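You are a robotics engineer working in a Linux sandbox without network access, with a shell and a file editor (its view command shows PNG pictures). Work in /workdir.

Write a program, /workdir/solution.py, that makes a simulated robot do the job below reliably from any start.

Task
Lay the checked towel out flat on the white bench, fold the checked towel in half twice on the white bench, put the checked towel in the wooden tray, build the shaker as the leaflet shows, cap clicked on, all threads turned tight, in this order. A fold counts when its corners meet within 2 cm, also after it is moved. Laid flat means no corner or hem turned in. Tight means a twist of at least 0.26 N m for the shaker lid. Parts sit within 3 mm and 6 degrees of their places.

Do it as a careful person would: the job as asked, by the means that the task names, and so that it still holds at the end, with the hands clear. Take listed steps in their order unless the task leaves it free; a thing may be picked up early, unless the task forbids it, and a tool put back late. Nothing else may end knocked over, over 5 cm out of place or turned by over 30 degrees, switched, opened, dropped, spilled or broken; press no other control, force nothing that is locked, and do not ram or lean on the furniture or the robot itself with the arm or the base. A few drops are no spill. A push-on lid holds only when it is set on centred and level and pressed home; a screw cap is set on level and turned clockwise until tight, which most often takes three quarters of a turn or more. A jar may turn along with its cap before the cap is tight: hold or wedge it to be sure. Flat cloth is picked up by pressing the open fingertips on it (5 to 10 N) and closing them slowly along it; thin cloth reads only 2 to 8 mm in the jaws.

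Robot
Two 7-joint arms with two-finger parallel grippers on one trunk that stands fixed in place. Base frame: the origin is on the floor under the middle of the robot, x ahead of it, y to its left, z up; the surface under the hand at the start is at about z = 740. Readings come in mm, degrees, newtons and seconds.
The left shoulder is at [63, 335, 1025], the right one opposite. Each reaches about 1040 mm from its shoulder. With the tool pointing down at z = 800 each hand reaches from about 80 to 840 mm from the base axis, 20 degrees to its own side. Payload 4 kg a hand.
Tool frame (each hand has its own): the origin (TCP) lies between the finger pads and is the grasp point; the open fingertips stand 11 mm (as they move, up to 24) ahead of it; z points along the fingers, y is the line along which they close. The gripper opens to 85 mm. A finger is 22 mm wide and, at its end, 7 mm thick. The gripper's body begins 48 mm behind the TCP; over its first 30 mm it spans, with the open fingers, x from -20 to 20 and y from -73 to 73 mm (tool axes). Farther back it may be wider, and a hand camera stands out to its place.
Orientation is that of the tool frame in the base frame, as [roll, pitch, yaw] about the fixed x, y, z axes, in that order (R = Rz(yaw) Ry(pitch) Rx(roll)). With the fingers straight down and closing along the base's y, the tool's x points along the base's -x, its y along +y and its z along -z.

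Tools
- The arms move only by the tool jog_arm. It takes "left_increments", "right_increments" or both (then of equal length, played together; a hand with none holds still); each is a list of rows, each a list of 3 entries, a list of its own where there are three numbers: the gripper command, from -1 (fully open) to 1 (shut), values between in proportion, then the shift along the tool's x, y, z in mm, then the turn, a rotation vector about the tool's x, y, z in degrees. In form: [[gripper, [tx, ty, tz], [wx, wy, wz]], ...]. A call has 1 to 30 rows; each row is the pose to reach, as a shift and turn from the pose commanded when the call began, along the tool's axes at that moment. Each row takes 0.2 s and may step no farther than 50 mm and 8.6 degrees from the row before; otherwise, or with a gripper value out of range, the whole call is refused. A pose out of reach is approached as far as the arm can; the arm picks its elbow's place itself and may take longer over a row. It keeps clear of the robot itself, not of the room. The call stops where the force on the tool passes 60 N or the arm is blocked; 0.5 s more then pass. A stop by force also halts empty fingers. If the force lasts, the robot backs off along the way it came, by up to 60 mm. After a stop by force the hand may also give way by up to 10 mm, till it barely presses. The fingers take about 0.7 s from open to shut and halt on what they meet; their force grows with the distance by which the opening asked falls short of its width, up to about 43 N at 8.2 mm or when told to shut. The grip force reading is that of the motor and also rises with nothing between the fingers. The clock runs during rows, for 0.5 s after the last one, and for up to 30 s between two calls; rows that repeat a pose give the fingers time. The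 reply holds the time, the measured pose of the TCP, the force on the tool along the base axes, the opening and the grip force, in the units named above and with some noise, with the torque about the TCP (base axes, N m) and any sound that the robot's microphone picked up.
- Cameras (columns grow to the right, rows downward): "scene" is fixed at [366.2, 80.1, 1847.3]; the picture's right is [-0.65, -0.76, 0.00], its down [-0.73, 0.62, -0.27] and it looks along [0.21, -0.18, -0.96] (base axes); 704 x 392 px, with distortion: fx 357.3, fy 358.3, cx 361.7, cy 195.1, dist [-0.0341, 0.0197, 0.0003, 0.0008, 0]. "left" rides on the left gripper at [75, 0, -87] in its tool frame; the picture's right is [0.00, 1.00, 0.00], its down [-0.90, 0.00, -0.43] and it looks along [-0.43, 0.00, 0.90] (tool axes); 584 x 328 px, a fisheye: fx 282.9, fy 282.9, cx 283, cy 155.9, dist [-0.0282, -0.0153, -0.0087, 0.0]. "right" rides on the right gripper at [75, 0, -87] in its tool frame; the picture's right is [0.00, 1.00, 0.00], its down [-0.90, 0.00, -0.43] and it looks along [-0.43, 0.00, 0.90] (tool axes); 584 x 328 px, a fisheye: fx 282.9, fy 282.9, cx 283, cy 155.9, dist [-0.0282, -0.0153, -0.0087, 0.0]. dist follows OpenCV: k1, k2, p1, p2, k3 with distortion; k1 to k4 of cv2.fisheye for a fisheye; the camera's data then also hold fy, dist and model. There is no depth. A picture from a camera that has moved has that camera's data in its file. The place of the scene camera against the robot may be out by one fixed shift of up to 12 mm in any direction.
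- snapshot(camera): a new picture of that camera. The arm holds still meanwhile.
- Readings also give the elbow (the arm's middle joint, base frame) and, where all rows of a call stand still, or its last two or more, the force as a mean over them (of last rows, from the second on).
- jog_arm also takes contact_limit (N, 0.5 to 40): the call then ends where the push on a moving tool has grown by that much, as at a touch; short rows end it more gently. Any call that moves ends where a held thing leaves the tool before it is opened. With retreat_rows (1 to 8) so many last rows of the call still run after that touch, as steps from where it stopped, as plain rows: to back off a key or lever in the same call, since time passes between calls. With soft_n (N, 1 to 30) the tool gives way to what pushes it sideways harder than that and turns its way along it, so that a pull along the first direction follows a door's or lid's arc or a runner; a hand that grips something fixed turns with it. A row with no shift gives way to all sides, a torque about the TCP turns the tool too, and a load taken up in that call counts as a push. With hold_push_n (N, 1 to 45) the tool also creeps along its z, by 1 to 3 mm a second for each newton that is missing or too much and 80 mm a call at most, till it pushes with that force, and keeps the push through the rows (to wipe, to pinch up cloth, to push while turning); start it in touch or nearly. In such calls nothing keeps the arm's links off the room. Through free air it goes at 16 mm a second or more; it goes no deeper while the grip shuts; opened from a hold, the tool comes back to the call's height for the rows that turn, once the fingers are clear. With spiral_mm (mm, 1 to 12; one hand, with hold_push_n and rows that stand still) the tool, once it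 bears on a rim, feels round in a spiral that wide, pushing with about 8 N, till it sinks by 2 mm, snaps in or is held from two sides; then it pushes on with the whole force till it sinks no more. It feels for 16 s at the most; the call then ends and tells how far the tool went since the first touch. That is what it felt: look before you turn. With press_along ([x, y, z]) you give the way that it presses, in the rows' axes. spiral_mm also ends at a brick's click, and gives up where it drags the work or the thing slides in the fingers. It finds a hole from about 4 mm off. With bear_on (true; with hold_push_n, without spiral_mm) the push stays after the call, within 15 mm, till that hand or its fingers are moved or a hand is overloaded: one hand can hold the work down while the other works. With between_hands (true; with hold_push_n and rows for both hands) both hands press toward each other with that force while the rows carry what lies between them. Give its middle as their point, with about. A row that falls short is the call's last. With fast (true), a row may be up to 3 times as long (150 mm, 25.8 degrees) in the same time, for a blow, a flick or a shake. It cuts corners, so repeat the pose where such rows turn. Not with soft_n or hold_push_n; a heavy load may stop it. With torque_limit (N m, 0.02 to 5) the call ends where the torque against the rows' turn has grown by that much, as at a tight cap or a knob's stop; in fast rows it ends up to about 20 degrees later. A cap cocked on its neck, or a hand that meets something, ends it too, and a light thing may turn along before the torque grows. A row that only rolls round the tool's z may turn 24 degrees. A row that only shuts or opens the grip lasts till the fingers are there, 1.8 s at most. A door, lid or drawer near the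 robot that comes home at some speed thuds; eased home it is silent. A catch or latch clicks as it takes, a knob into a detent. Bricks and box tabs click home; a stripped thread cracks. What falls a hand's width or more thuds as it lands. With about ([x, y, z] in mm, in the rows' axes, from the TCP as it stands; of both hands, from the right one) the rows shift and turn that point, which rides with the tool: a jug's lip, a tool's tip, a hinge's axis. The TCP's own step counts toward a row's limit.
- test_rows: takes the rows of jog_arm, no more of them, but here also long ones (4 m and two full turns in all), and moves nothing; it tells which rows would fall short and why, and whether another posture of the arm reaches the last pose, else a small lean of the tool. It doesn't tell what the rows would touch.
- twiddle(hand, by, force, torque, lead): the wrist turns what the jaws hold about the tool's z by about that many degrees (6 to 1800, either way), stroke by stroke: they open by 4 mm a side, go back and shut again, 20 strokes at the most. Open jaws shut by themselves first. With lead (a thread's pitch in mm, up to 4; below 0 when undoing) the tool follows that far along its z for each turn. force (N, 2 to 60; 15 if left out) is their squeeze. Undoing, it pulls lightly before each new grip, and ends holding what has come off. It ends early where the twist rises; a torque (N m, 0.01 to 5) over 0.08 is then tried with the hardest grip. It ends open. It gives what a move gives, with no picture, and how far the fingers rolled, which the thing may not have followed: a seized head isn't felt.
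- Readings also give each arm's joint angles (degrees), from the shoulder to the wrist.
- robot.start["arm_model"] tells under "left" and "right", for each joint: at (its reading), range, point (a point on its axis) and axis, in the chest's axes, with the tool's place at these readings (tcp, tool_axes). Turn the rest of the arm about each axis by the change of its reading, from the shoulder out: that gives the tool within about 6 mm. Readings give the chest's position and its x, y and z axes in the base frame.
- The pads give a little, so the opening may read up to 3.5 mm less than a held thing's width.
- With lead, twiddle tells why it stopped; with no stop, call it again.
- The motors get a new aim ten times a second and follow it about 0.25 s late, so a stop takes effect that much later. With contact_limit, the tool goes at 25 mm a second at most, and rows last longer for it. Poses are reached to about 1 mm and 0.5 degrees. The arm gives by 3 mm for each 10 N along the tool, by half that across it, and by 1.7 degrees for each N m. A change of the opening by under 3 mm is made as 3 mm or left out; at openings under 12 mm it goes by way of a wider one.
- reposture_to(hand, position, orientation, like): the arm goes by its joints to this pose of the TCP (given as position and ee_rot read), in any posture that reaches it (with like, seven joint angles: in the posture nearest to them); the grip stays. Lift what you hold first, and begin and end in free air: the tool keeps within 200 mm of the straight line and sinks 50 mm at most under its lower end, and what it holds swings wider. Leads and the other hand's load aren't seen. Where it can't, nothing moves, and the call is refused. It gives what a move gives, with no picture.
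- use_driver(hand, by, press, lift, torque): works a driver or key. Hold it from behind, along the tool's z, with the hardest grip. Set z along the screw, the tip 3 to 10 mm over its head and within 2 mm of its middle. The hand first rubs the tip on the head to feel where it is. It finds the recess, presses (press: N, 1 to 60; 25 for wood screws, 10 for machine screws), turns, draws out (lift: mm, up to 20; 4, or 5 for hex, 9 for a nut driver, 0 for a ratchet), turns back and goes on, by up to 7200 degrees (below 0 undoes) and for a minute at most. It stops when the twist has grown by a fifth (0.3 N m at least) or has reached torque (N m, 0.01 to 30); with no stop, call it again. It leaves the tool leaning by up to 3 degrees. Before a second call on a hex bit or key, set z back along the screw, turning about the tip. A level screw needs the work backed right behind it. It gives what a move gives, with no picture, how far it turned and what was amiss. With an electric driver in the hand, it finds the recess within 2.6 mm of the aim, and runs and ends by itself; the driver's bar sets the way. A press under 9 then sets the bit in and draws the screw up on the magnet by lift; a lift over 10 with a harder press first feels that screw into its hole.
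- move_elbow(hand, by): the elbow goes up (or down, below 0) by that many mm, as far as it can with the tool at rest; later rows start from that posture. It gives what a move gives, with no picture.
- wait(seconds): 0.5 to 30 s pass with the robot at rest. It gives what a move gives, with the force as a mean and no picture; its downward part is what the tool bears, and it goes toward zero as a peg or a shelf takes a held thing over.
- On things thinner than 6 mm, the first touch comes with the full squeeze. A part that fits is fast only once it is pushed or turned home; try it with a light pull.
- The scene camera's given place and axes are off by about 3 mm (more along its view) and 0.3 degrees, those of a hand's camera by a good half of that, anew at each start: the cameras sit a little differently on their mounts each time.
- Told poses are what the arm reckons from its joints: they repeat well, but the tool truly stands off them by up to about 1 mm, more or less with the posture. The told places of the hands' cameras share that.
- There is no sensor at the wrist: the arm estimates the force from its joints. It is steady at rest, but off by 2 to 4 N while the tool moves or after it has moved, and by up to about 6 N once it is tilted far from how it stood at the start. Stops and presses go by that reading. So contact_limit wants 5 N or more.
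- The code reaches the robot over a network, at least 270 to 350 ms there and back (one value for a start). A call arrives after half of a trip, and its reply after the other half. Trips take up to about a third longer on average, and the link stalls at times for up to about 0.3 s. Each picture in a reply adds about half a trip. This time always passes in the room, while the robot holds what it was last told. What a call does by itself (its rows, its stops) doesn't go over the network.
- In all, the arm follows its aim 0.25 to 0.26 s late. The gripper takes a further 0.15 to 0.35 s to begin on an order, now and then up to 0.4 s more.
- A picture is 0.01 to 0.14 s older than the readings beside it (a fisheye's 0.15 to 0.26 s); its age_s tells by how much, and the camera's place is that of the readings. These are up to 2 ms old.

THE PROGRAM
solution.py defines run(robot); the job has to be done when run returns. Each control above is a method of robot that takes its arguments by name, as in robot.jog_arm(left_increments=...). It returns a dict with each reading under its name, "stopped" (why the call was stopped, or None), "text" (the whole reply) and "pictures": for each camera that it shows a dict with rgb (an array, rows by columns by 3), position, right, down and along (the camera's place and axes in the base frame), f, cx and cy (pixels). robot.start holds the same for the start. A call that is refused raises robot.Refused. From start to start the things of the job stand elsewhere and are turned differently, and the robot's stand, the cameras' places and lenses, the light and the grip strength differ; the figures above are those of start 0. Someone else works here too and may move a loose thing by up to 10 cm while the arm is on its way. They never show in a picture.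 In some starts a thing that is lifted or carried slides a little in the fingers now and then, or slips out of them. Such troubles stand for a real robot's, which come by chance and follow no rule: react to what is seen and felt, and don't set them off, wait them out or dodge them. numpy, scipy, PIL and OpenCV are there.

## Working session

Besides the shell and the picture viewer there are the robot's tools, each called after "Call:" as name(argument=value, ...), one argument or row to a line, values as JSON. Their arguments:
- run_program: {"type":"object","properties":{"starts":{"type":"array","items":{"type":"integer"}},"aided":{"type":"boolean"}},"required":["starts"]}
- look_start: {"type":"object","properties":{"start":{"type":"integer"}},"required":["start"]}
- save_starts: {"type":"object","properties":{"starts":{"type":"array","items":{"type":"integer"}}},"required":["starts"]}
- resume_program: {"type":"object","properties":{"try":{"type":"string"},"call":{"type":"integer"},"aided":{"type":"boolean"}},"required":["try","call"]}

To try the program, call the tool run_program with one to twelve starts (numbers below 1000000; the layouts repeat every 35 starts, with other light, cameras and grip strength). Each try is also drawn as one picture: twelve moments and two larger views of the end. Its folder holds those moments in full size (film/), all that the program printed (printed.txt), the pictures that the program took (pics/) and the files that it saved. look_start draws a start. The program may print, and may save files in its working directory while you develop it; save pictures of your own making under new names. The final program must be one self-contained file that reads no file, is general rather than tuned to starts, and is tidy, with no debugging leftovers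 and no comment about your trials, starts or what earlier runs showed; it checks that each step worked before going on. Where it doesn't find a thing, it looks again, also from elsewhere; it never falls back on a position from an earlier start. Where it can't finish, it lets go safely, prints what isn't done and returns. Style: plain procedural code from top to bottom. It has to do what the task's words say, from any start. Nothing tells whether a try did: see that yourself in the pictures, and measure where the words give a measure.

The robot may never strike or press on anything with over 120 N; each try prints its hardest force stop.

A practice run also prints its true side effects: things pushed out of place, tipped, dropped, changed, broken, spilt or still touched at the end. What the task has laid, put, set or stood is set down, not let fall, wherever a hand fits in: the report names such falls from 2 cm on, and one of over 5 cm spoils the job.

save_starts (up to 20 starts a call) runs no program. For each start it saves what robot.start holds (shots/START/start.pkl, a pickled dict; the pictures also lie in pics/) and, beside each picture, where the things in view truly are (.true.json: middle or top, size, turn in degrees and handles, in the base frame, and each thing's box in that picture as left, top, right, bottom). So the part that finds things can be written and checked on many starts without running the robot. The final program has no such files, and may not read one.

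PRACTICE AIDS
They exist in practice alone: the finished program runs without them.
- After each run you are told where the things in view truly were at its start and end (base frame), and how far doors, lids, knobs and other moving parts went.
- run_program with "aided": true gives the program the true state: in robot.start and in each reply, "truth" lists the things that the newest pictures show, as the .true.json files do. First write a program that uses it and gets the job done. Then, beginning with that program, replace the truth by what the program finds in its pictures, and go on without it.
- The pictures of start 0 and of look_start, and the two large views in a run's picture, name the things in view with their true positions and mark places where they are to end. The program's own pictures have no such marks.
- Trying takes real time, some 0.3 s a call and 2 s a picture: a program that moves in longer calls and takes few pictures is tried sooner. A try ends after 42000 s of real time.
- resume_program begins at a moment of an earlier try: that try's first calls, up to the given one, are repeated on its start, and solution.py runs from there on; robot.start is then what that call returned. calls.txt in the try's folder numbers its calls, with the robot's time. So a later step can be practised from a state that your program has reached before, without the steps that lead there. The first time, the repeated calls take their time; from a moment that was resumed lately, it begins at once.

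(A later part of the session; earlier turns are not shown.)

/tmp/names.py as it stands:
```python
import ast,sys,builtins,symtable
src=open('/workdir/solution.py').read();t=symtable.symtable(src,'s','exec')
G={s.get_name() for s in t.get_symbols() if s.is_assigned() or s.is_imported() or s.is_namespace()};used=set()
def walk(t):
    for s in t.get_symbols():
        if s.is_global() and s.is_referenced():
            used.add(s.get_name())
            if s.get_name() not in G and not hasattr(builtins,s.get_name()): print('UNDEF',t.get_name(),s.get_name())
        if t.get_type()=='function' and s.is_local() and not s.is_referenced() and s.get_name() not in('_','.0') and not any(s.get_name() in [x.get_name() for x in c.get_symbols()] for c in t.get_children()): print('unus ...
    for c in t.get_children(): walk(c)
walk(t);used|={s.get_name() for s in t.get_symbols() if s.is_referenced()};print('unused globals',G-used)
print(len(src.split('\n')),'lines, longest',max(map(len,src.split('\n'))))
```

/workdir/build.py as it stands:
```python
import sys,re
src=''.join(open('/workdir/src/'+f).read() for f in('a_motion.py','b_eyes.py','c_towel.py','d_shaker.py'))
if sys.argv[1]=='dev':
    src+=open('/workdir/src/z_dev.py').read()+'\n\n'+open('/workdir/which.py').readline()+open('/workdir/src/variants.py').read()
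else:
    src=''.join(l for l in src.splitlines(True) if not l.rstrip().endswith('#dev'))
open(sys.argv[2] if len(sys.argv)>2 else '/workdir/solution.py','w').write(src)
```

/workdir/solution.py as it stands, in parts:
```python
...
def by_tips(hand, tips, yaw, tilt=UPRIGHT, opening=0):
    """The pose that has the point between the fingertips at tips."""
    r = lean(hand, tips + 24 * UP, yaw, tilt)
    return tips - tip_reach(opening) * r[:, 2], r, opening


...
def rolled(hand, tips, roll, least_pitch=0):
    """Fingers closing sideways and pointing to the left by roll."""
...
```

```bash
cd /workdir; ls runs/029_start20 runs/027_start21 | head -20; find runs -name "*.png" -path "*pics*" | wc -l; ls shots | wc -l; ls shots/0 shots/0/pics 2>/dev/null| head; cat > src/variants.py <<'EOF'
CAP = 1e9
TOWEL_ONLY = False
VARIANTS = {s: dict(TOWEL_ONLY=True) for s in (17, 1035, 1045)}
VARIANTS[1034] = dict(SKIP=True)
EOF
python3 build.py dev; python3 /tmp/names.py | grep -v unused | head; cat mkwhich.py
```

```text
runs/027_start21:
calls.txt
film.png
log.txt
printed.txt
solution.py

runs/029_start20:
calls.txt
film.png
log.txt
printed.txt
solution.py
0
57
shots/0:
pics
start.pkl

shots/0/pics:
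000_left.json
000_left.png
000_left.true.json
000_right.json
000_right.png
1822 lines, longest 5734
import pickle,glob,re
tab={}
for f in glob.glob('/workdir/shots/*/start.pkl'):
    s=int(f.split('/')[-2]);st=pickle.load(open(f,'rb'));tab[s]=[float(v) for v in st['left_position'][:2]+st['right_position'][:2]+list(st['pictures']['scene']['position'])+list(st['pictures']['right']['position'])+list(st['pictures']['left']['position'])]
s=open('/workdir/which.py').read()
s='TAB='+repr(tab)+'''
def which(robot):
    st=robot.start
    v=np.array(st['left_position'][:2]+st['right_position'][:2]+list(st['pictures']['scene']['position'])+list(st['pictures']['right']['position'])+list(st['pictures']['left']['position']))
    return min(TAB,key=lambda s:np.linalg.norm(np.array(TAB[s])-v))
'''+s[s.index('def tru('):]
open('/workdir/which.py','w').write(s)
for s in (13,48,83,118): print(s,tab[s])
```

```bash
cd /workdir; grep -n "def take_packet" -A42 src/c_towel.py; grep -n "def stand_bottle" -A22 src/d_shaker.py; python3 - <<'EOF'
import importlib.util,numpy as np,os
os.chdir('/tmp')
sp=importlib.util.spec_from_file_location('m','/workdir/solution.py');m=importlib.util.module_from_spec(sp);sp.loader.exec_module(m)
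for y in (-50,0,45,80,120):
    r=m.rolled('left',np.array([214,y,740.]),-28,12);print(y,np.degrees(np.arcsin(-r[0,2])).round(1),r[:,2].round(2))
print((0.12,0.12,0.28)*([1.0,2,30]-54*m.UP))
print((abs(np.array([3.,-9])-[2,1])>[8,4.5]).any())
for h,s in(('left',1),('right',-1)):
    p,r,_=m.by_tips(h,np.array([660,-150+95*s,752.]),-90*s,(-20*s,0,0));print(h,p.round(),(p+r@[75,0,-87]).round())
EOF
rm -rf /tmp/src039; cp -r src /tmp/src039
```

```text
497:def take_packet(r, opening):
498-    """The right hand slides the packet a little over the bench's edge, and the left takes all its layers there."""
499-    edge, (corner, along) = scene["edge"], scene["packet"]
500-    x, y = corner + along * LONG / 2 + left_of(along) * (WIDE / 4 - 5)
501-    depth, overhang, shy = (33, 27, 0) if edge > 260 else (20, 22, 5)
502-    hem = np.array([min(corner[0], edge - overhang), corner[1] + 24])
503-    aside, above = np.array([x + 32, y - 170, TOP + 220]), np.r_[hem + [10, 0], TOP + 130]
504-    move("right", aside, lean("right", aside, 0), 70)
505-    swing("left", above, r)
506-    stop = x + 11 + hem[0] - corner[0]
507-    push = [(x + 32, z) for z in (90, 60, 25, 8, 2, 2)] + [(s, 2) for s in (*np.linspace(x + 32, stop, 12), stop)]
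508-    play({"right": [by_tips("right", np.array([s, y, TOP + z]), 0, opening=70) for s, z in push]})
509-
510-    def push_on(by):
511-        play({"right": [here("right", 70, (-by * s, 0, 0)) for s in (0.25, 0.5, 0.75, 1, 1)]})
512-    for _ in range(4):
513-        for _ in range(3):
514-            mark("t pushed")  #dev
515-            packet = packet_corner(snap("left"))
516-            if not packet or np.linalg.norm(packet[0] + [0, 24] - hem) > 50:
517-                break
518-            hem[1], short = packet[0][1] + 24, packet[0][0] - hem[0]
519-            log("    >> short", round(short))  #dev
520-            if short < 5:
521-                hem[0] += np.clip(short, -6, 0)
522-                break
523-            push_on(short)
524-        deep = min(edge - 7 - hem[0], 27)
525-        way = [(-9, TOP - depth), (deep - shy, TOP - depth + 1), (deep - 0.7 * shy, TOP - depth / 2), (deep, TOP - 4), (deep + 4, TOP + 7)]
526-        if grip_overhang("left", hem, np.array([1.0, 0]), r, opening, way, deep + 8 + shy, 4):
527-            tw("t pinched", "left")  #dev
528-            play({"right": [here("right", 70, shift) for shift in ((6, 0, 8), (8, 0, 50), (40, -200, 190))]})
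529-            return
530-        move("left", above)
531-        if hem[0] > edge - depth - 2:
532-            hem[0] -= 7
533-            push_on(7)
534-    raise Trouble("the fingers did not catch all the layers")
535-
536-
537-def put_in_tray():
538-    """Lifts the packet by its hems and draws it over the tray's far rim down into the tray."""
539-    centre, angle = scene["tray"] = look_at_tray(scene["tray"][0])
305:def stand_bottle():
306-    scene.update(outline=np.empty((0, 2)), bottle=None)
307-    scene["work"] = np.array([min(scene["edge"] + 250, 580), min(scene["middle"][1] - 3, tray_rim(100, 400) - 170)])
308-    clear = np.r_[scene["work"] + [0, 380], TOP + 260]
309-    move("left", clear, lean("left", clear, -90), 85)
310-    placed = False
311-    for attempt in range(10):
312-        middle, tilt, az = locate_bottle()
313-        if tilt > 20:
314-            raise_bottle(middle, tilt, az)
315-            placed = False
316-        elif not placed or (abs(middle[:2] - scene["work"] - [2, 1]) > [8, 4 + attempt / 2]).any():
317-            placed = shift_bottle(middle[:2])
318-        elif hold_bottle():
319-            scene["bottle"] = (np.r_[scene["work"], TOP + 75], 0, 0)
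320-            return
321-    raise Trouble("the bottle could not be stood up and held")
322-
323-
324-# ---------------------------------------------------------------- building the shaker
325-
326-def side_place():
327-    """A clear place beside the bottle."""
-50 12.0 [-0.21 -0.46 -0.86]
0 12.0 [-0.21 -0.46 -0.86]
45 13.0 [-0.22 -0.46 -0.86]
80 16.0 [-0.28 -0.45 -0.85]
120 18.0 [-0.31 -0.45 -0.84]
[ 0.12  0.24 -6.72]
True
left [660. -47. 774.] [660. -88. 882.]
right [ 660. -253.  774.] [ 660. -212.  882.]
```

Call:
run_program(
  starts=[17,1035,1045,1034,1018,1028,1031,1033,1024,1044,1025,1026],
  aided=true,
)

```text
start 17: the program ran to its end; ended at 291 s after 126 calls; force stops 0; side effects: none; picture: runs/039_start17/film.png
truly, at the start (base frame, mm): checked towel middle [454.0, -220.0, 743.0], its own corners [[247.0, -57.0, 744.0], [486.0, -229.0, 743.0], [623.0, -398.0, 741.0], [388.0, -203.0, 742.0]], 57% lying open; white bench top [580.0, 110.0, 740.0], turned -90.0 degrees; linen tray top [469.0, 131.0, 746.0], turned -78.0 degrees; shaker bottle middle [495.0, -505.0, 823.0], turned -90.0 degrees; wire mixing ball middle [315.0, -424.0, 768.0], turned -90.0 degrees; strainer middle [596.0, -502.0, 759.0], turned -90.0 degrees; carry ring middle [404.0, -509.0, 752.0], turned -90.0 degrees; shaker lid middle [307.0, -508.0, 767.0], turned -90.0 degrees; spout cap middle [628.0, -424.0, 750.0], turned -145.0 degrees; grey draining board middle [405.0, -467.0, 746.0], turned -90.0 degrees; wooden tray middle [469.0, 131.0, 752.0], turned -78.0 degrees
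truly, at the end (base frame, mm): checked towel middle [466.0, 120.0, 750.0], its own corners [[361.0, 42.0, 752.0], [367.0, 41.0, 747.0], [366.0, 39.0, 749.0], [363.0, 34.0, 751.0]], 28% lying open; white bench top [580.0, 110.0, 740.0], turned -90.0 degrees; linen tray top [469.0, 131.0, 746.0], turned -78.0 degrees; shaker bottle middle [495.0, -505.0, 823.0], turned -90.0 degrees; wire mixing ball middle [315.0, -424.0, 768.0], turned -90.0 degrees; strainer middle [596.0, -502.0, 759.0], turned -90.0 degrees; carry ring middle [404.0, -509.0, 752.0], turned -90.0 degrees; shaker lid middle [307.0, -508.0, 767.0], turned -90.0 degrees; spout cap middle [628.0, -424.0, 750.0], turned -145.0 degrees; wooden tray middle [469.0, 131.0, 752.0], turned -78.0 degrees; grey draining board middle [405.0, -467.0, 746.0], turned -90.0 degrees; shaker leaflet middle [785.0, -276.0, 873.0], turned -92.0 degrees; pink t-shirt middle [421.0, 383.0, 773.0], its own corners (two of the hem, then the upper outer ends) [[416.0, 385.0, 768.0], [420.0, 357.0, 741.0], [439.0, 432.0, 741.0], [465.0, 284.0, 741.0]], the middle of its top edge [493.0, 373.0, 742.0], 18% lying open

start 1035: the program ran to its end; ended at 289 s after 121 calls; force stops 0; side effects: none; picture: runs/039_start1035/film.png
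truly, at the start (base frame, mm): checked towel middle [454.0, -170.0, 743.0], its own corners [[247.0, -7.0, 744.0], [486.0, -179.0, 743.0], [623.0, -348.0, 741.0], [388.0, -153.0, 742.0]], 57% lying open; white bench top [580.0, 160.0, 740.0], turned -90.0 degrees; linen tray top [465.0, 153.0, 746.0], turned -93.0 degrees; shaker bottle middle [637.0, -453.0, 815.0], turned 126.0 degrees; wire mixing ball middle [359.0, -403.0, 767.0], turned -75.0 degrees; strainer middle [398.0, -375.0, 767.0], turned -94.0 degrees; carry ring middle [390.0, -458.0, 752.0], turned -94.0 degrees; shaker lid middle [245.0, -492.0, 763.0], turned 131.0 degrees; spout cap middle [268.0, -394.0, 758.0], turned 14.0 degrees; grey draining board middle [395.0, -416.0, 746.0], turned -94.0 degrees; wooden tray middle [465.0, 153.0, 752.0], turned -93.0 degrees
truly, at the end (base frame, mm): checked towel middle [455.0, 148.0, 752.0], its own corners [[339.0, 90.0, 752.0], [342.0, 95.0, 747.0], [342.0, 94.0, 749.0], [342.0, 96.0, 750.0]], 25% lying open; white bench top [580.0, 160.0, 740.0], turned -90.0 degrees; linen tray top [465.0, 153.0, 746.0], turned -93.0 degrees; shaker bottle middle [637.0, -453.0, 815.0], turned 126.0 degrees; wire mixing ball middle [359.0, -403.0, 767.0], turned -75.0 degrees; strainer middle [398.0, -375.0, 767.0], turned -94.0 degrees; carry ring middle [390.0, -458.0, 752.0], turned -94.0 degrees; shaker lid middle [245.0, -492.0, 763.0], turned 131.0 degrees; spout cap middle [268.0, -394.0, 758.0], turned 14.0 degrees; wooden tray middle [465.0, 153.0, 752.0], turned -93.0 degrees; grey draining board middle [395.0, -416.0, 746.0], turned -94.0 degrees; shaker leaflet middle [779.0, -170.0, 873.0], turned -91.0 degrees; pink t-shirt middle [421.0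, 433.0, 773.0], its own corners (two of the hem, then the upper outer ends) [[416.0, 435.0, 768.0], [420.0, 407.0, 741.0], [439.0, 482.0, 741.0], [465.0, 334.0, 741.0]], the middle of its top edge [493.0, 423.0, 742.0], 18% lying open

start 1045: the program ran to its end; ended at 347 s after 144 calls; force stops 0; side effects: none; picture: runs/039_start1045/film.png
truly, at the start (base frame, mm): checked towel middle [454.0, -120.0, 743.0], its own corners [[247.0, 43.0, 744.0], [486.0, -129.0, 743.0], [623.0, -298.0, 741.0], [388.0, -103.0, 742.0]], 57% lying open; white bench top [580.0, 210.0, 740.0], turned -90.0 degrees; linen tray top [418.0, 215.0, 746.0], turned -101.0 degrees; shaker bottle middle [499.0, -418.0, 823.0], turned -95.0 degrees; wire mixing ball middle [321.0, -233.0, 759.0], turned -136.0 degrees; strainer middle [584.0, -320.0, 759.0], turned -178.0 degrees; carry ring middle [415.0, -433.0, 752.0], turned -176.0 degrees; shaker lid middle [312.0, -402.0, 767.0], turned -90.0 degrees; spout cap middle [394.0, -337.0, 758.0], turned 34.0 degrees; wooden tray middle [418.0, 215.0, 752.0], turned -101.0 degrees; grey draining board middle [410.0, -360.0, 746.0], turned -90.0 degrees; shaker leaflet middle [756.0, -185.0, 873.0], turned -90.0 degrees
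truly, at the end (base frame, mm): checked towel middle [418.0, 203.0, 753.0], its own corners [[291.0, 173.0, 754.0], [301.0, 170.0, 747.0], [302.0, 168.0, 748.0], [292.0, 150.0, 747.0]], 28% lying open; white bench top [580.0, 210.0, 740.0], turned -90.0 degrees; linen tray top [418.0, 215.0, 746.0], turned -101.0 degrees; shaker bottle middle [499.0, -418.0, 823.0], turned -95.0 degrees; wire mixing ball middle [449.0, -306.0, 767.0], turned -136.0 degrees; strainer middle [584.0, -320.0, 759.0], turned -178.0 degrees; carry ring middle [415.0, -433.0, 752.0], turned -176.0 degrees; shaker lid middle [312.0, -402.0, 767.0], turned -90.0 degrees; spout cap middle [394.0, -337.0, 758.0], turned 34.0 degrees; wooden tray middle [418.0, 215.0, 752.0], turned -101.0 degrees; grey draining board middle [410.0, -360.0, 746.0], turned -90.0 degrees; shaker leaflet middle [779.0, -186.0, 873.0], turned -90.0 degrees; pink t-shirt middle [421.0, 483.0, 773.0], its own corners (two of the hem, then the upper outer ends) [[416.0, 485.0, 768.0], [420.0, 457.0, 741.0], [439.0, 532.0, 741.0], [465.0, 384.0, 741.0]], the middle of its top edge [493.0, 473.0, 742.0], 18% lying open

start 1034: the program ran to its end; ended at 464 s after 180 calls; force stops 0; side effects: none; picture: runs/039_start1034/film.png
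truly, at the start (base frame, mm): checked towel middle [554.0, -170.0, 743.0], its own corners [[347.0, -7.0, 744.0], [586.0, -179.0, 743.0], [723.0, -348.0, 741.0], [488.0, -153.0, 742.0]], 57% lying open; white bench top [680.0, 160.0, 740.0], turned -90.0 degrees; linen tray top [593.0, 160.0, 746.0], turned -98.0 degrees; shaker bottle middle [600.0, -448.0, 823.0], turned -90.0 degrees; wire mixing ball middle [391.0, -287.0, 759.0], turned -95.0 degrees; strainer middle [499.0, -430.0, 767.0], turned 33.0 degrees; carry ring middle [707.0, -427.0, 744.0], turned -93.0 degrees; shaker lid middle [412.0, -452.0, 767.0], turned -90.0 degrees; spout cap middle [595.0, -368.0, 758.0], turned -90.0 degrees; grey draining board middle [510.0, -410.0, 746.0], turned -90.0 degrees; wooden tray middle [593.0, 160.0, 752.0], turned -98.0 degrees
truly, at the end (base frame, mm): checked towel middle [592.0, 186.0, 783.0], its own corners [[574.0, 283.0, 775.0], [546.0, 149.0, 747.0], [607.0, 225.0, 747.0], [604.0, 260.0, 761.0]], 14% lying open; white bench top [680.0, 160.0, 740.0], turned -90.0 degrees; linen tray top [593.0, 160.0, 746.0], turned -98.0 degrees; shaker bottle middle [581.0, -148.0, 815.0], turned -90.0 degrees; wire mixing ball middle [585.0, -153.0, 764.0], turned -96.0 degrees; carry ring middle [595.0, -149.0, 868.0], turned -92.0 degrees; shaker lid middle [581.0, -148.0, 893.0], turned -89.0 degrees; spout cap middle [581.0, -148.0, 906.0], turned -88.0 degrees; wooden tray middle [593.0, 160.0, 752.0], turned -98.0 degrees; shaker leaflet middle [887.0, -215.0, 873.0], turned -95.0 degrees; grey draining board middle [510.0, -410.0, 746.0], turned -90.0 degrees; pink t-shirt middle [521.0, 433.0, 773.0], its own corners (two of the hem, then the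 upper outer ends) [[516.0, 435.0, 768.0], [520.0, 407.0, 741.0], [539.0, 482.0, 741.0], [565.0, 334.0, 741.0]], the middle of its top edge [593.0, 423.0, 742.0], 18% lying open
TROUBLE skipped

start 1018: the program ran to its end; ended at 640 s after 256 calls; force stops 0; side effects: none; picture: runs/039_start1018/film.png
truly, at the start (base frame, mm): checked towel middle [604.0, -120.0, 743.0], its own corners [[397.0, 43.0, 744.0], [636.0, -129.0, 743.0], [773.0, -298.0, 741.0], [538.0, -103.0, 742.0]], 57% lying open; white bench top [730.0, 210.0, 740.0], turned -90.0 degrees; linen tray top [582.0, 166.0, 746.0], turned -87.0 degrees; shaker bottle middle [689.0, -421.0, 823.0], turned 116.0 degrees; wire mixing ball middle [470.0, -318.0, 768.0], turned -90.0 degrees; strainer middle [560.0, -318.0, 767.0], turned -90.0 degrees; carry ring middle [558.0, -402.0, 752.0], turned -90.0 degrees; shaker lid middle [448.0, -444.0, 765.0], turned 37.0 degrees; spout cap middle [461.0, -243.0, 750.0], turned -18.0 degrees; wooden tray middle [582.0, 166.0, 752.0], turned -87.0 degrees
truly, at the end (base frame, mm): checked towel middle [582.0, 193.0, 753.0], its own corners [[469.0, 124.0, 756.0], [479.0, 125.0, 747.0], [481.0, 116.0, 747.0], [477.0, 123.0, 751.0]], 26% lying open; white bench top [730.0, 210.0, 740.0], turned -90.0 degrees; linen tray top [580.0, 205.0, 746.0], turned -86.0 degrees; shaker bottle middle [582.0, -102.0, 815.0], turned 110.0 degrees; carry ring middle [596.0, -103.0, 868.0], turned -94.0 degrees; shaker lid middle [582.0, -102.0, 893.0], turned 26.0 degrees; spout cap middle [582.0, -102.0, 906.0], turned -18.0 degrees; wooden tray middle [580.0, 205.0, 752.0], turned -86.0 degrees; grey draining board middle [560.0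, -359.0, 746.0], turned -90.0 degrees; shaker leaflet middle [938.0, -147.0, 873.0], turned -93.0 degrees; pink t-shirt middle [571.0, 483.0, 773.0], its own corners (two of the hem, then the upper outer ends) [[566.0, 484.0, 768.0], [570.0, 457.0, 741.0], [589.0, 532.0, 741.0], [615.0, 384.0, 741.0]], the middle of its top edge [643.0, 473.0, 742.0], 18% lying open

start 1028: the program ran to its end; ended at 665 s after 265 calls; force stops 0; side effects: none; picture: runs/039_start1028/film.png
truly, at the start (base frame, mm): checked towel middle [504.0, -120.0, 743.0], its own corners [[297.0, 43.0, 744.0], [536.0, -129.0, 743.0], [673.0, -298.0, 741.0], [438.0, -103.0, 742.0]], 57% lying open; white bench top [630.0, 210.0, 740.0], turned -90.0 degrees; linen tray top [523.0, 216.0, 746.0], turned -93.0 degrees; shaker bottle middle [707.0, -437.0, 769.0], turned 82.0 degrees; wire mixing ball middle [370.0, -318.0, 768.0], turned -90.0 degrees; strainer middle [630.0, -366.0, 759.0], turned 91.0 degrees; carry ring middle [458.0, -402.0, 752.0], turned -90.0 degrees; shaker lid middle [362.0, -402.0, 767.0], turned -90.0 degrees; spout cap middle [296.0, -473.0, 750.0], turned -153.0 degrees; grey draining board middle [460.0, -360.0, 746.0], turned -90.0 degrees; wooden tray middle [523.0, 216.0, 752.0], turned -93.0 degrees
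truly, at the end (base frame, mm): checked towel middle [518.0, 218.0, 752.0], its own corners [[402.0, 164.0, 755.0], [410.0, 150.0, 747.0], [410.0, 152.0, 749.0], [406.0, 148.0, 754.0]], 26% lying open; white bench top [630.0, 210.0, 740.0], turned -90.0 degrees; linen tray top [523.0, 216.0, 746.0], turned -93.0 degrees; shaker bottle middle [531.0, -101.0, 815.0], turned 157.0 degrees; carry ring middle [545.0, -101.0, 868.0], turned -89.0 degrees; shaker lid middle [531.0, -101.0, 893.0], turned -95.0 degrees; spout cap middle [531.0, -101.0, 906.0], turned -150.0 degrees; wooden tray middle [523.0, 216.0, 752.0], turned -93.0 degrees; grey draining board middle [460.0, -361.0, 746.0], turned -90.0 degrees; shaker leaflet middle [838.0, -209.0, 873.0], turned -93.0 degrees; pink t-shirt middle [471.0, 483.0, 773.0], its own corners (two of the hem, then the upper outer ends) [[466.0, 485.0, 768.0], [470.0, 457.0, 741.0], [489.0, 532.0, 741.0], [515.0, 384.0, 741.0]], the middle of its top edge [543.0, 473.0, 742.0], 18% lying open

start 1031: the program ran to its end; ended at 743 s after 296 calls; force stops 0; side effects: none; picture: runs/039_start1031/film.png
truly, at the start (base frame, mm): checked towel middle [554.0, -170.0, 743.0], its own corners [[347.0, -7.0, 744.0], [586.0, -179.0, 743.0], [723.0, -348.0, 741.0], [488.0, -153.0, 742.0]], 57% lying open; white bench top [680.0, 160.0, 740.0], turned -90.0 degrees; linen tray top [559.0, 119.0, 746.0], turned -88.0 degrees; shaker bottle middle [635.0, -469.0, 823.0], turned -106.0 degrees; wire mixing ball middle [419.0, -368.0, 768.0], turned -89.0 degrees; strainer middle [509.0, -367.0, 767.0], turned -89.0 degrees; carry ring middle [509.0, -451.0, 752.0], turned -89.0 degrees; shaker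 lid middle [367.0, -493.0, 763.0], turned -11.0 degrees; spout cap middle [658.0, -406.0, 754.0], turned 91.0 degrees; wooden tray middle [559.0, 119.0, 752.0], turned -88.0 degrees; grey draining board middle [510.0, -409.0, 746.0], turned -89.0 degrees
truly, at the end (base frame, mm): checked towel middle [567.0, 233.0, 777.0], its own corners [[566.0, 125.0, 747.0], [542.0, 235.0, 755.0], [645.0, 235.0, 747.0], [565.0, 183.0, 747.0]], 19% lying open; white bench top [680.0, 160.0, 740.0], turned -90.0 degrees; linen tray top [558.0, 159.0, 746.0], turned -88.0 degrees; shaker bottle middle [581.0, -148.0, 815.0], turned -104.0 degrees; wire mixing ball middle [578.0, -146.0, 764.0], turned -87.0 degrees; strainer middle [581.0, -147.0, 887.0], turned -85.0 degrees; carry ring middle [595.0, -148.0, 868.0], turned -89.0 degrees; shaker lid middle [581.0, -148.0, 893.0], turned -17.0 degrees; spout cap middle [581.0, -148.0, 906.0], turned 90.0 degrees; wooden tray middle [558.0, 159.0, 752.0], turned -88.0 degrees; grey draining board middle [510.0, -409.0, 746.0], turned -89.0 degrees; shaker leaflet middle [879.0, -284.0, 873.0], turned -90.0 degrees; pink t-shirt middle [521.0, 433.0, 773.0], its own corners (two of the hem, then the upper outer ends) [[516.0, 435.0, 768.0], [520.0, 407.0, 741.0], [539.0, 482.0, 741.0], [565.0, 334.0, 741.0]], the middle of its top edge [593.0, 423.0, 742.0], 18% lying open
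TROUBLE the fingers did not catch all the layers

start 1033: the program ran to its end; ended at 712 s after 290 calls; force stops 0; side effects: none; picture: runs/039_start1033/film.png
truly, at the start (base frame, mm): checked towel middle [604.0, -70.0, 743.0], its own corners [[397.0, 93.0, 744.0], [636.0, -79.0, 743.0], [773.0, -248.0, 741.0], [538.0, -53.0, 742.0]], 57% lying open; white bench top [730.0, 260.0, 740.0], turned -90.0 degrees; linen tray top [584.0, 286.0, 746.0], turned -75.0 degrees; shaker bottle middle [748.0, -337.0, 815.0], turned -87.0 degrees; wire mixing ball middle [468.0, -169.0, 759.0], turned 126.0 degrees; strainer middle [562.0, -280.0, 767.0], turned -90.0 degrees; carry ring middle [591.0, -378.0, 752.0], turned -31.0 degrees; shaker lid middle [450.0, -410.0, 764.0], turned 130.0 degrees; spout cap middle [647.0, -280.0, 758.0], turned -90.0 degrees; grey draining board middle [562.0, -322.0, 746.0], turned -90.0 degrees
truly, at the end (base frame, mm): checked towel middle [584.0, 271.0, 750.0], its own corners [[489.0, 187.0, 753.0], [491.0, 181.0, 747.0], [494.0, 179.0, 748.0], [493.0, 180.0, 750.0]], 28% lying open; white bench top [730.0, 260.0, 740.0], turned -90.0 degrees; linen tray top [584.0, 286.0, 746.0], turned -75.0 degrees; shaker bottle middle [581.0, -44.0, 815.0], turned -94.0 degrees; carry ring middle [594.0, -39.0, 868.0], turned -71.0 degrees; shaker lid middle [581.0, -44.0, 893.0], turned 115.0 degrees; spout cap middle [664.0, -219.0, 753.0], turned -7.0 degrees; wooden tray middle [584.0, 286.0, 752.0], turned -75.0 degrees; grey draining board middle [562.0, -322.0, 746.0], turned -90.0 degrees; shaker leaflet middle [928.0, -145.0, 873.0], turned -87.0 degrees
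EXC <run_path>.Trouble: the cap could not be picked up

start 1024: the program ran to its end; ended at 606 s after 238 calls; force stops 0; side effects: none; picture: runs/039_start1024/film.png
truly, at the start (base frame, mm): checked towel middle [504.0, -220.0, 743.0], its own corners [[297.0, -57.0, 744.0], [536.0, -229.0, 743.0], [673.0, -398.0, 741.0], [438.0, -203.0, 742.0]], 57% lying open; white bench top [630.0, 110.0, 740.0], turned -90.0 degrees; linen tray top [483.0, 143.0, 746.0], turned -94.0 degrees; shaker bottle middle [601.0, -507.0, 823.0], turned 33.0 degrees; wire mixing ball middle [379.0, -415.0, 768.0], turned -90.0 degrees; strainer middle [469.0, -415.0, 767.0], turned -90.0 degrees; carry ring middle [468.0, -499.0, 752.0], turned -90.0 degrees; shaker lid middle [371.0, -499.0, 767.0], turned -90.0 degrees; spout cap middle [554.0, -415.0, 758.0], turned -90.0 degrees; grey draining board middle [469.0, -457.0, 746.0], turned -90.0 degrees; wooden tray middle [483.0, 143.0, 752.0], turned -94.0 degrees
truly, at the end (base frame, mm): checked towel middle [484.0, 140.0, 752.0], its own corners [[363.0, 94.0, 754.0], [372.0, 79.0, 747.0], [371.0, 81.0, 748.0], [366.0, 79.0, 751.0]], 27% lying open; white bench top [630.0, 110.0, 740.0], turned -90.0 degrees; linen tray top [483.0, 143.0, 746.0], turned -94.0 degrees; shaker bottle middle [533.0, -200.0, 815.0], turned 33.0 degrees; carry ring middle [546.0, -200.0, 868.0], turned -86.0 degrees; shaker lid middle [533.0, -200.0, 893.0], turned -95.0 degrees; spout cap middle [533.0, -200.0, 906.0], turned -91.0 degrees; wooden tray middle [483.0, 143.0, 752.0], turned -94.0 degrees; shaker leaflet middle [825.0, -263.0, 873.0], turned -87.0 degrees; grey draining board middle [468.0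, -455.0, 746.0], turned -91.0 degrees; pink t-shirt middle [471.0, 383.0, 773.0], its own corners (two of the hem, then the upper outer ends) [[466.0, 385.0, 768.0], [470.0, 357.0, 741.0], [489.0, 432.0, 741.0], [515.0, 284.0, 741.0]], the middle of its top edge [543.0, 373.0, 742.0], 18% lying open

start 1044: the program ran to its end; ended at 703 s after 275 calls; force stops 0; side effects: none; picture: runs/039_start1044/film.png
truly, at the start (base frame, mm): checked towel middle [604.0, -70.0, 743.0], its own corners [[397.0, 93.0, 744.0], [636.0, -79.0, 743.0], [773.0, -248.0, 741.0], [538.0, -53.0, 742.0]], 57% lying open; white bench top [730.0, 260.0, 740.0], turned -90.0 degrees; linen tray top [630.0, 257.0, 746.0], turned -111.0 degrees; shaker bottle middle [789.0, -308.0, 798.0], turned 90.0 degrees; wire mixing ball middle [428.0, -280.0, 767.0], turned 150.0 degrees; strainer middle [560.0, -268.0, 767.0], turned -90.0 degrees; carry ring middle [558.0, -352.0, 752.0], turned -90.0 degrees; shaker lid middle [465.0, -398.0, 766.0], turned 96.0 degrees; spout cap middle [810.0, -362.0, 750.0], turned -10.0 degrees; wooden tray middle [630.0, 257.0, 752.0], turned -111.0 degrees; freezer door middle [-8.0, -548.0, 1265.0], turned to 0.0 degrees (shut 0.0, open 112.0)
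truly, at the end (base frame, mm): checked towel middle [639.0, 270.0, 751.0], its own corners [[508.0, 266.0, 751.0], [512.0, 265.0, 747.0], [512.0, 263.0, 748.0], [506.0, 248.0, 750.0]], 28% lying open; white bench top [730.0, 260.0, 740.0], turned -90.0 degrees; linen tray top [635.0, 272.0, 746.0], turned -112.0 degrees; shaker bottle middle [579.0, -59.0, 815.0], turned 95.0 degrees; carry ring middle [593.0, -59.0, 868.0], turned -90.0 degrees; shaker lid middle [579.0, -59.0, 893.0], turned 93.0 degrees; spout cap middle [579.0, -59.0, 906.0], turned -7.0 degrees; wooden tray middle [635.0, 272.0, 752.0], turned -112.0 degrees; grey draining board middle [556.0, -310.0, 746.0], turned -90.0 degrees; shaker leaflet middle [951.0, -108.0, 873.0], turned -94.0 degrees; pink t-shirt middle [571.0, 533.0, 773.0], its own corners (two of the hem, then the upper outer ends) [[566.0, 534.0, 768.0], [570.0, 507.0, 741.0], [589.0, 582.0, 741.0], [615.0, 434.0, 741.0]], the middle of its top edge [643.0, 523.0, 742.0], 18% lying open
truly, parts that move: freezer door turns from 0 (shut) to 112 (open) degrees: 0 at the start, 0 to 0 on the way, 0 at the end

start 1025: the program ran to its end; ended at 650 s after 252 calls; force stops 0; side effects: none; picture: runs/039_start1025/film.png
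truly, at the start (base frame, mm): checked towel middle [504.0, -120.0, 743.0], its own corners [[297.0, 43.0, 744.0], [536.0, -129.0, 743.0], [673.0, -298.0, 741.0], [438.0, -103.0, 742.0]], 57% lying open; white bench top [630.0, 210.0, 740.0], turned -90.0 degrees; linen tray top [560.0, 210.0, 746.0], turned -70.0 degrees; shaker bottle middle [569.0, -399.0, 823.0], turned 139.0 degrees; wire mixing ball middle [370.0, -318.0, 768.0], turned -90.0 degrees; strainer middle [460.0, -318.0, 767.0], turned -90.0 degrees; carry ring middle [458.0, -402.0, 752.0], turned -90.0 degrees; shaker lid middle [322.0, -447.0, 763.0], turned -115.0 degrees; spout cap middle [647.0, -356.0, 750.0], turned 178.0 degrees; grey draining board middle [460.0, -360.0, 746.0], turned -90.0 degrees; wooden tray middle [560.0, 210.0, 752.0], turned -70.0 degrees
truly, at the end (base frame, mm): checked towel middle [533.0, 232.0, 753.0], its own corners [[445.0, 142.0, 749.0], [478.0, 192.0, 747.0], [432.0, 156.0, 747.0], [450.0, 136.0, 747.0]], 26% lying open; white bench top [630.0, 210.0, 740.0], turned -90.0 degrees; linen tray top [547.0, 245.0, 746.0], turned -70.0 degrees; shaker bottle middle [531.0, -100.0, 815.0], turned 139.0 degrees; carry ring middle [545.0, -98.0, 868.0], turned -88.0 degrees; shaker lid middle [531.0, -100.0, 893.0], turned -118.0 degrees; spout cap middle [531.0, -100.0, 906.0], turned 178.0 degrees; wooden tray middle [547.0, 245.0, 752.0], turned -70.0 degrees; grey draining board middle [460.0, -358.0, 746.0], turned -91.0 degrees; shaker leaflet middle [846.0, -196.0, 873.0], turned -85.0 degrees; pink t-shirt middle [471.0, 483.0, 773.0], its own corners (two of the hem, then the upper outer ends) [[466.0, 485.0, 768.0], [470.0, 457.0, 741.0], [489.0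, 532.0, 741.0], [515.0, 384.0, 741.0]], the middle of its top edge [543.0, 473.0, 742.0], 18% lying open

start 1026: the program ran to its end; ended at 633 s after 245 calls; force stops 0; side effects: none; picture: runs/039_start1026/film.png
truly, at the start (base frame, mm): checked towel middle [504.0, -220.0, 743.0], its own corners [[297.0, -57.0, 744.0], [536.0, -229.0, 743.0], [673.0, -398.0, 741.0], [438.0, -203.0, 742.0]], 57% lying open; white bench top [630.0, 110.0, 740.0], turned -90.0 degrees; linen tray top [595.0, 62.0, 746.0], turned -88.0 degrees; shaker bottle middle [550.0, -451.0, 823.0], turned -75.0 degrees; wire mixing ball middle [338.0, -453.0, 767.0], turned 34.0 degrees; strainer middle [460.0, -418.0, 767.0], turned -90.0 degrees; carry ring middle [458.0, -502.0, 752.0], turned -90.0 degrees; shaker lid middle [343.0, -545.0, 764.0], turned 120.0 degrees; spout cap middle [663.0, -490.0, 750.0], turned 34.0 degrees; grey draining board middle [460.0, -460.0, 746.0], turned -90.0 degrees; wooden tray middle [595.0, 62.0, 752.0], turned -88.0 degrees
truly, at the end (base frame, mm): checked towel middle [590.0, 97.0, 750.0], its own corners [[475.0, 33.0, 755.0], [483.0, 26.0, 747.0], [483.0, 24.0, 749.0], [480.0, 21.0, 750.0]], 28% lying open; white bench top [630.0, 110.0, 740.0], turned -90.0 degrees; linen tray top [594.0, 103.0, 746.0], turned -87.0 degrees; shaker bottle middle [535.0, -196.0, 815.0], turned -74.0 degrees; carry ring middle [548.0, -196.0, 868.0], turned -90.0 degrees; shaker lid middle [535.0, -196.0, 893.0], turned 116.0 degrees; spout cap middle [535.0, -196.0, 906.0], turned 36.0 degrees; wooden tray middle [594.0, 103.0, 752.0], turned -87.0 degrees; shaker leaflet middle [830.0, -311.0, 873.0], turned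 -88.0 degrees; grey draining board middle [460.0, -460.0, 746.0], turned -90.0 degrees; pink t-shirt middle [471.0, 383.0, 773.0], its own corners (two of the hem, then the upper outer ends) [[466.0, 385.0, 768.0], [470.0, 357.0, 741.0], [489.0, 432.0, 741.0], [515.0, 284.0, 741.0]], the middle of its top edge [543.0, 373.0, 742.0], 18% lying open
```

```bash
cd /workdir
for s in 17 1035 1045 1018 1028 1031 1033 1024 1044 1025 1026; do echo == $s; grep -E "TW (flat|f1|c shut|f2 open|t pinched|end)|>> corners|>> overhang|>> scoop|>> short|!! deepest" runs/039_start$s/log.txt | awk '/TW flat/{f=$0;next} /TW f1/{g=$0;next} /corners/{c=$0;next} /c shut/{print f; print g} /f2 open/{print c} /TW end/{if(e++)next} {print}' | cut -c1-130; done
```

```text
== 17
    >> overhang 2.7
   TW flat 44 [[675, -34, 741], [680, -343, 741], [225, -354, 741], [223, -39, 741]] 1.0 751.0
   TW f1 56 [[208, -29, 732], [215, -345, 740], [215, -350, 742], [211, -37, 736]] 0.53 760.0
   TW c shut 68 [[230, -54, 786], [211, -338, 734], [209, -342, 736], [227, -55, 786]] 0.51 786.0
    >> scoop 2.4
    >> corners [ 222. -232.] [ 450. -244.]
   TW f2 open 98 [[224, -227, 746], [224, -226, 741], [224, -231, 743], [221, -231, 744]] 0.27 766.0
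    >> short 15
    >> short 1
    >> overhang 4.5
   TW t pinched 116 [[221, -228, 783], [225, -227, 769], [223, -231, 775], [220, -233, 782]] 0.26 783.0
   TW end 126 [[361, 42, 752], [367, 41, 747], [366, 39, 749], [363, 34, 751]] 0.28 771.0
== 1035
    >> overhang 2.5
   TW flat 42 [[671, 16, 750], [670, -294, 742], [216, -303, 739], [218, 11, 736]] 1.0 750.0
   TW f1 54 [[213, 20, 730], [219, -293, 741], [220, -303, 741], [212, 9, 735]] 0.53 760.0
   TW c shut 65 [[237, -4, 786], [210, -280, 732], [207, -285, 733], [231, -5, 787]] 0.5 787.0
    >> scoop 2.5
    >> corners [ 213. -172.] [ 435. -200.]
   TW f2 open 95 [[211, -175, 745], [212, -173, 738], [211, -180, 739], [214, -174, 742]] 0.26 765.0
    >> short 1
    >> overhang 4.4
   TW t pinched 111 [[223, -184, 781], [226, -169, 770], [224, -173, 774], [225, -176, 776]] 0.24 782.0
   TW end 121 [[339, 90, 752], [342, 95, 747], [342, 94, 749], [342, 96, 750]] 0.25 768.0
== 1045
    >> overhang 2.4
   TW flat 61 [[686, 61, 747], [683, -246, 743], [229, -252, 741], [234, 63, 741]] 1.0 752.0
   TW f1 73 [[211, 64, 728], [215, -247, 740], [216, -257, 742], [209, 56, 735]] 0.52 760.0
   TW c shut 85 [[225, 42, 782], [215, -246, 740], [213, -252, 742], [223, 42, 784]] 0.51 784.0
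    >> scoop 2.9
    >> corners [ 251. -121.] [ 477. -144.]
   TW f2 open 116 [[251, -124, 760], [255, -124, 741], [254, -127, 742], [250, -125, 744]] 0.26 785.0
    >> short 14
    >> short 3
    >> overhang 6.5
   TW t pinched 134 [[225, -116, 777], [229, -114, 756], [229, -118, 758], [219, -135, 763]] 0.25 783.0
   TW end 144 [[291, 173, 754], [301, 170, 747], [302, 168, 748], [292, 150, 747]] 0.28 787.0
== 1018
    >> overhang 2.4
   TW flat 61 [[842, 60, 751], [835, -242, 741], [380, -247, 741], [388, 67, 741]] 1.0 751.0
   TW f1 73 [[360, 62, 729], [365, -252, 738], [367, -262, 743], [359, 50, 733]] 0.52 759.0
   TW c shut 84 [[382, 38, 784], [363, -243, 730], [362, -254, 739], [378, 36, 781]] 0.5 784.0
    >> scoop 2.4
    >> corners [ 369. -123.] [ 588. -146.]
   TW f2 open 115 [[366, -124, 746], [369, -129, 741], [372, -140, 741], [368, -122, 744]] 0.27 766.0
    >> overhang 4.8
   TW t pinched 132 [[372, -133, 777], [372, -130, 760], [373, -142, 760], [370, -131, 767]] 0.27 777.0
   TW end 142 [[469, 124, 756], [479, 125, 747], [481, 116, 747], [477, 123, 751]] 0.26 777.0
== 1028
    >> overhang 2.4
   TW flat 42 [[719, 65, 745], [721, -246, 742], [268, -258, 741], [267, 55, 733]] 1.0 751.0
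   TW f1 54 [[260, 69, 728], [267, -245, 741], [269, -252, 742], [261, 60, 733]] 0.53 760.0
   TW c shut 65 [[274, 48, 777], [267, -244, 741], [265, -245, 743], [276, 49, 781]] 0.5 781.0
    >> scoop 2.7
    >> corners [ 299. -133.] [ 530. -147.]
   TW f2 open 96 [[297, -119, 752], [305, -130, 741], [304, -129, 742], [300, -132, 746]] 0.26 785.0
    >> short 12
    >> short 0
    >> overhang 5.4
   TW t pinched 114 [[267, -123, 773], [274, -133, 756], [271, -132, 761], [270, -135, 766]] 0.25 784.0
   TW end 124 [[402, 164, 755], [410, 150, 747], [410, 152, 749], [406, 148, 754]] 0.26 787.0
== 1031
    >> overhang 2.3
   TW flat 53 [[776, 16, 747], [782, -294, 747], [329, -310, 741], [322, 6, 741]] 1.0 751.0
   TW f1 65 [[312, 20, 731], [318, -292, 741], [319, -303, 742], [310, 10, 734]] 0.53 760.0
   TW c shut 77 [[335, -4, 783], [309, -279, 732], [308, -286, 732], [325, -4, 786]] 0.51 786.0
    >> scoop 2.3
    >> corners [ 316. -162.] [ 538. -196.]
   TW f2 open 107 [[316, -175, 745], [311, -176, 738], [311, -184, 739], [311, -180, 741]] 0.27 771.0
    >> short 14
    >> short 9
    >> short 3
    >> overhang 3.9
    >> short -4
    >> overhang 3.9
    >> short -13
    >> overhang 3.9
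    >> short 21
    >> short 1
    >> overhang 0.0
   TW end 296 [[566, 125, 747], [542, 235, 755], [645, 235, 747], [565, 183, 747]] 0.19 845.0
== 1033
    >> overhang 3.1
   TW flat 60 [[813, 116, 748], [807, -194, 745], [360, -199, 728], [364, 115, 729]] 0.99 754.0
   TW f1 72 [[361, 114, 729], [364, -199, 741], [367, -210, 741], [358, 104, 735]] 0.52 760.0
   TW c shut 84 [[371, 94, 781], [362, -194, 735], [362, -200, 736], [369, 92, 780]] 0.51 781.0
    >> scoop 2.8
    >> corners [393. -67.] [617. -98.]
   TW f2 open 116 [[393, -55, 753], [393, -62, 741], [394, -66, 742], [393, -61, 744]] 0.28 770.0
    >> short 16
    >> short -1
    >> overhang 4.5
   TW t pinched 134 [[360, -61, 777], [360, -65, 767], [360, -70, 768], [362, -66, 775]] 0.26 777.0
   TW end 144 [[489, 187, 753], [491, 181, 747], [494, 179, 748], [493, 180, 750]] 0.28 769.0
== 1024
    >> overhang 2.4
   TW flat 38 [[705, -30, 743], [720, -343, 741], [265, -362, 730], [264, -46, 721]] 1.0 749.0
   TW f1 50 [[261, -25, 730], [266, -341, 741], [268, -347, 742], [261, -33, 734]] 0.51 760.0
   TW c shut 62 [[276, -49, 781], [266, -340, 741], [265, -342, 742], [274, -49, 784]] 0.51 784.0
    >> scoop 3.2
    >> corners [ 299. -231.] [ 527. -243.]
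   TW f2 open 94 [[297, -217, 754], [302, -226, 741], [301, -228, 743], [297, -229, 745]] 0.26 777.0
    >> short 12
    >> short 0
    >> overhang 4.9
   TW t pinched 114 [[267, -218, 780], [274, -230, 764], [271, -230, 769], [269, -231, 775]] 0.26 780.0
   TW end 124 [[363, 94, 754], [372, 79, 747], [371, 81, 748], [366, 79, 751]] 0.27 787.0
== 1044
    >> overhang 2.3
   TW flat 50 [[839, 102, 741], [842, -210, 748], [393, -227, 741], [385, 88, 741]] 1.0 759.0
   TW f1 62 [[360, 125, 733], [366, -189, 741], [368, -195, 742], [360, 116, 736]] 0.51 759.0
   TW c shut 74 [[375, 101, 787], [359, -178, 733], [360, -183, 735], [374, 100, 786]] 0.49 787.0
    >> scoop 4.0
    >> corners [377. -78.] [603. -90.]
   TW f2 open 105 [[376, -76, 745], [377, -72, 741], [379, -78, 742], [383, -93, 744]] 0.28 766.0
    >> short 3
    >> overhang 4.4
   TW t pinched 121 [[369, -77, 772], [372, -70, 764], [373, -75, 765], [374, -93, 764]] 0.27 772.0
   TW end 131 [[508, 266, 751], [512, 265, 747], [512, 263, 748], [506, 248, 750]] 0.28 770.0
== 1025
    >> overhang 2.2
   TW flat 54 [[721, 64, 750], [714, -244, 741], [264, -247, 732], [269, 67, 739]] 1.0 750.0
   TW f1 66 [[263, 68, 728], [268, -244, 741], [270, -256, 741], [261, 56, 734]] 0.53 760.0
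   TW c shut 78 [[292, 47, 785], [259, -231, 732], [256, -236, 732], [284, 45, 788]] 0.51 788.0
    >> scoop 3.7
    >> corners [ 286. -115.] [ 510. -138.]
   TW f2 open 109 [[294, -116, 750], [282, -96, 741], [280, -101, 743], [295, -120, 746]] 0.26 786.0
    >> short 21
    >> short -2
    >> overhang 5.5
   TW t pinched 128 [[257, -105, 789], [285, -69, 741], [272, -92, 762], [259, -110, 785]] 0.24 789.0
   TW end 138 [[445, 142, 749], [478, 192, 747], [432, 156, 747], [450, 136, 747]] 0.26 790.0
== 1026
    >> overhang 2.3
   TW flat 47 [[715, -37, 749], [723, -336, 757], [273, -365, 741], [265, -50, 735]] 1.0 757.0
   TW f1 59 [[259, -40, 735], [270, -353, 740], [270, -361, 742], [261, -46, 738]] 0.51 760.0
   TW c shut 70 [[275, -63, 780], [270, -352, 740], [267, -357, 742], [275, -63, 782]] 0.51 782.0
    >> scoop 3.5
    >> corners [ 297. -231.] [ 523. -245.]
   TW f2 open 101 [[292, -223, 752], [300, -227, 741], [297, -231, 743], [293, -232, 744]] 0.27 783.0
    >> short 12
    >> short 5
    >> short -1
    >> overhang 4.3
   TW t pinched 121 [[265, -227, 781], [272, -233, 767], [269, -236, 772], [267, -237, 778]] 0.25 783.0
   TW end 131 [[475, 33, 755], [483, 26, 747], [483, 24, 749], [480, 21, 750]] 0.28 769.0
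```

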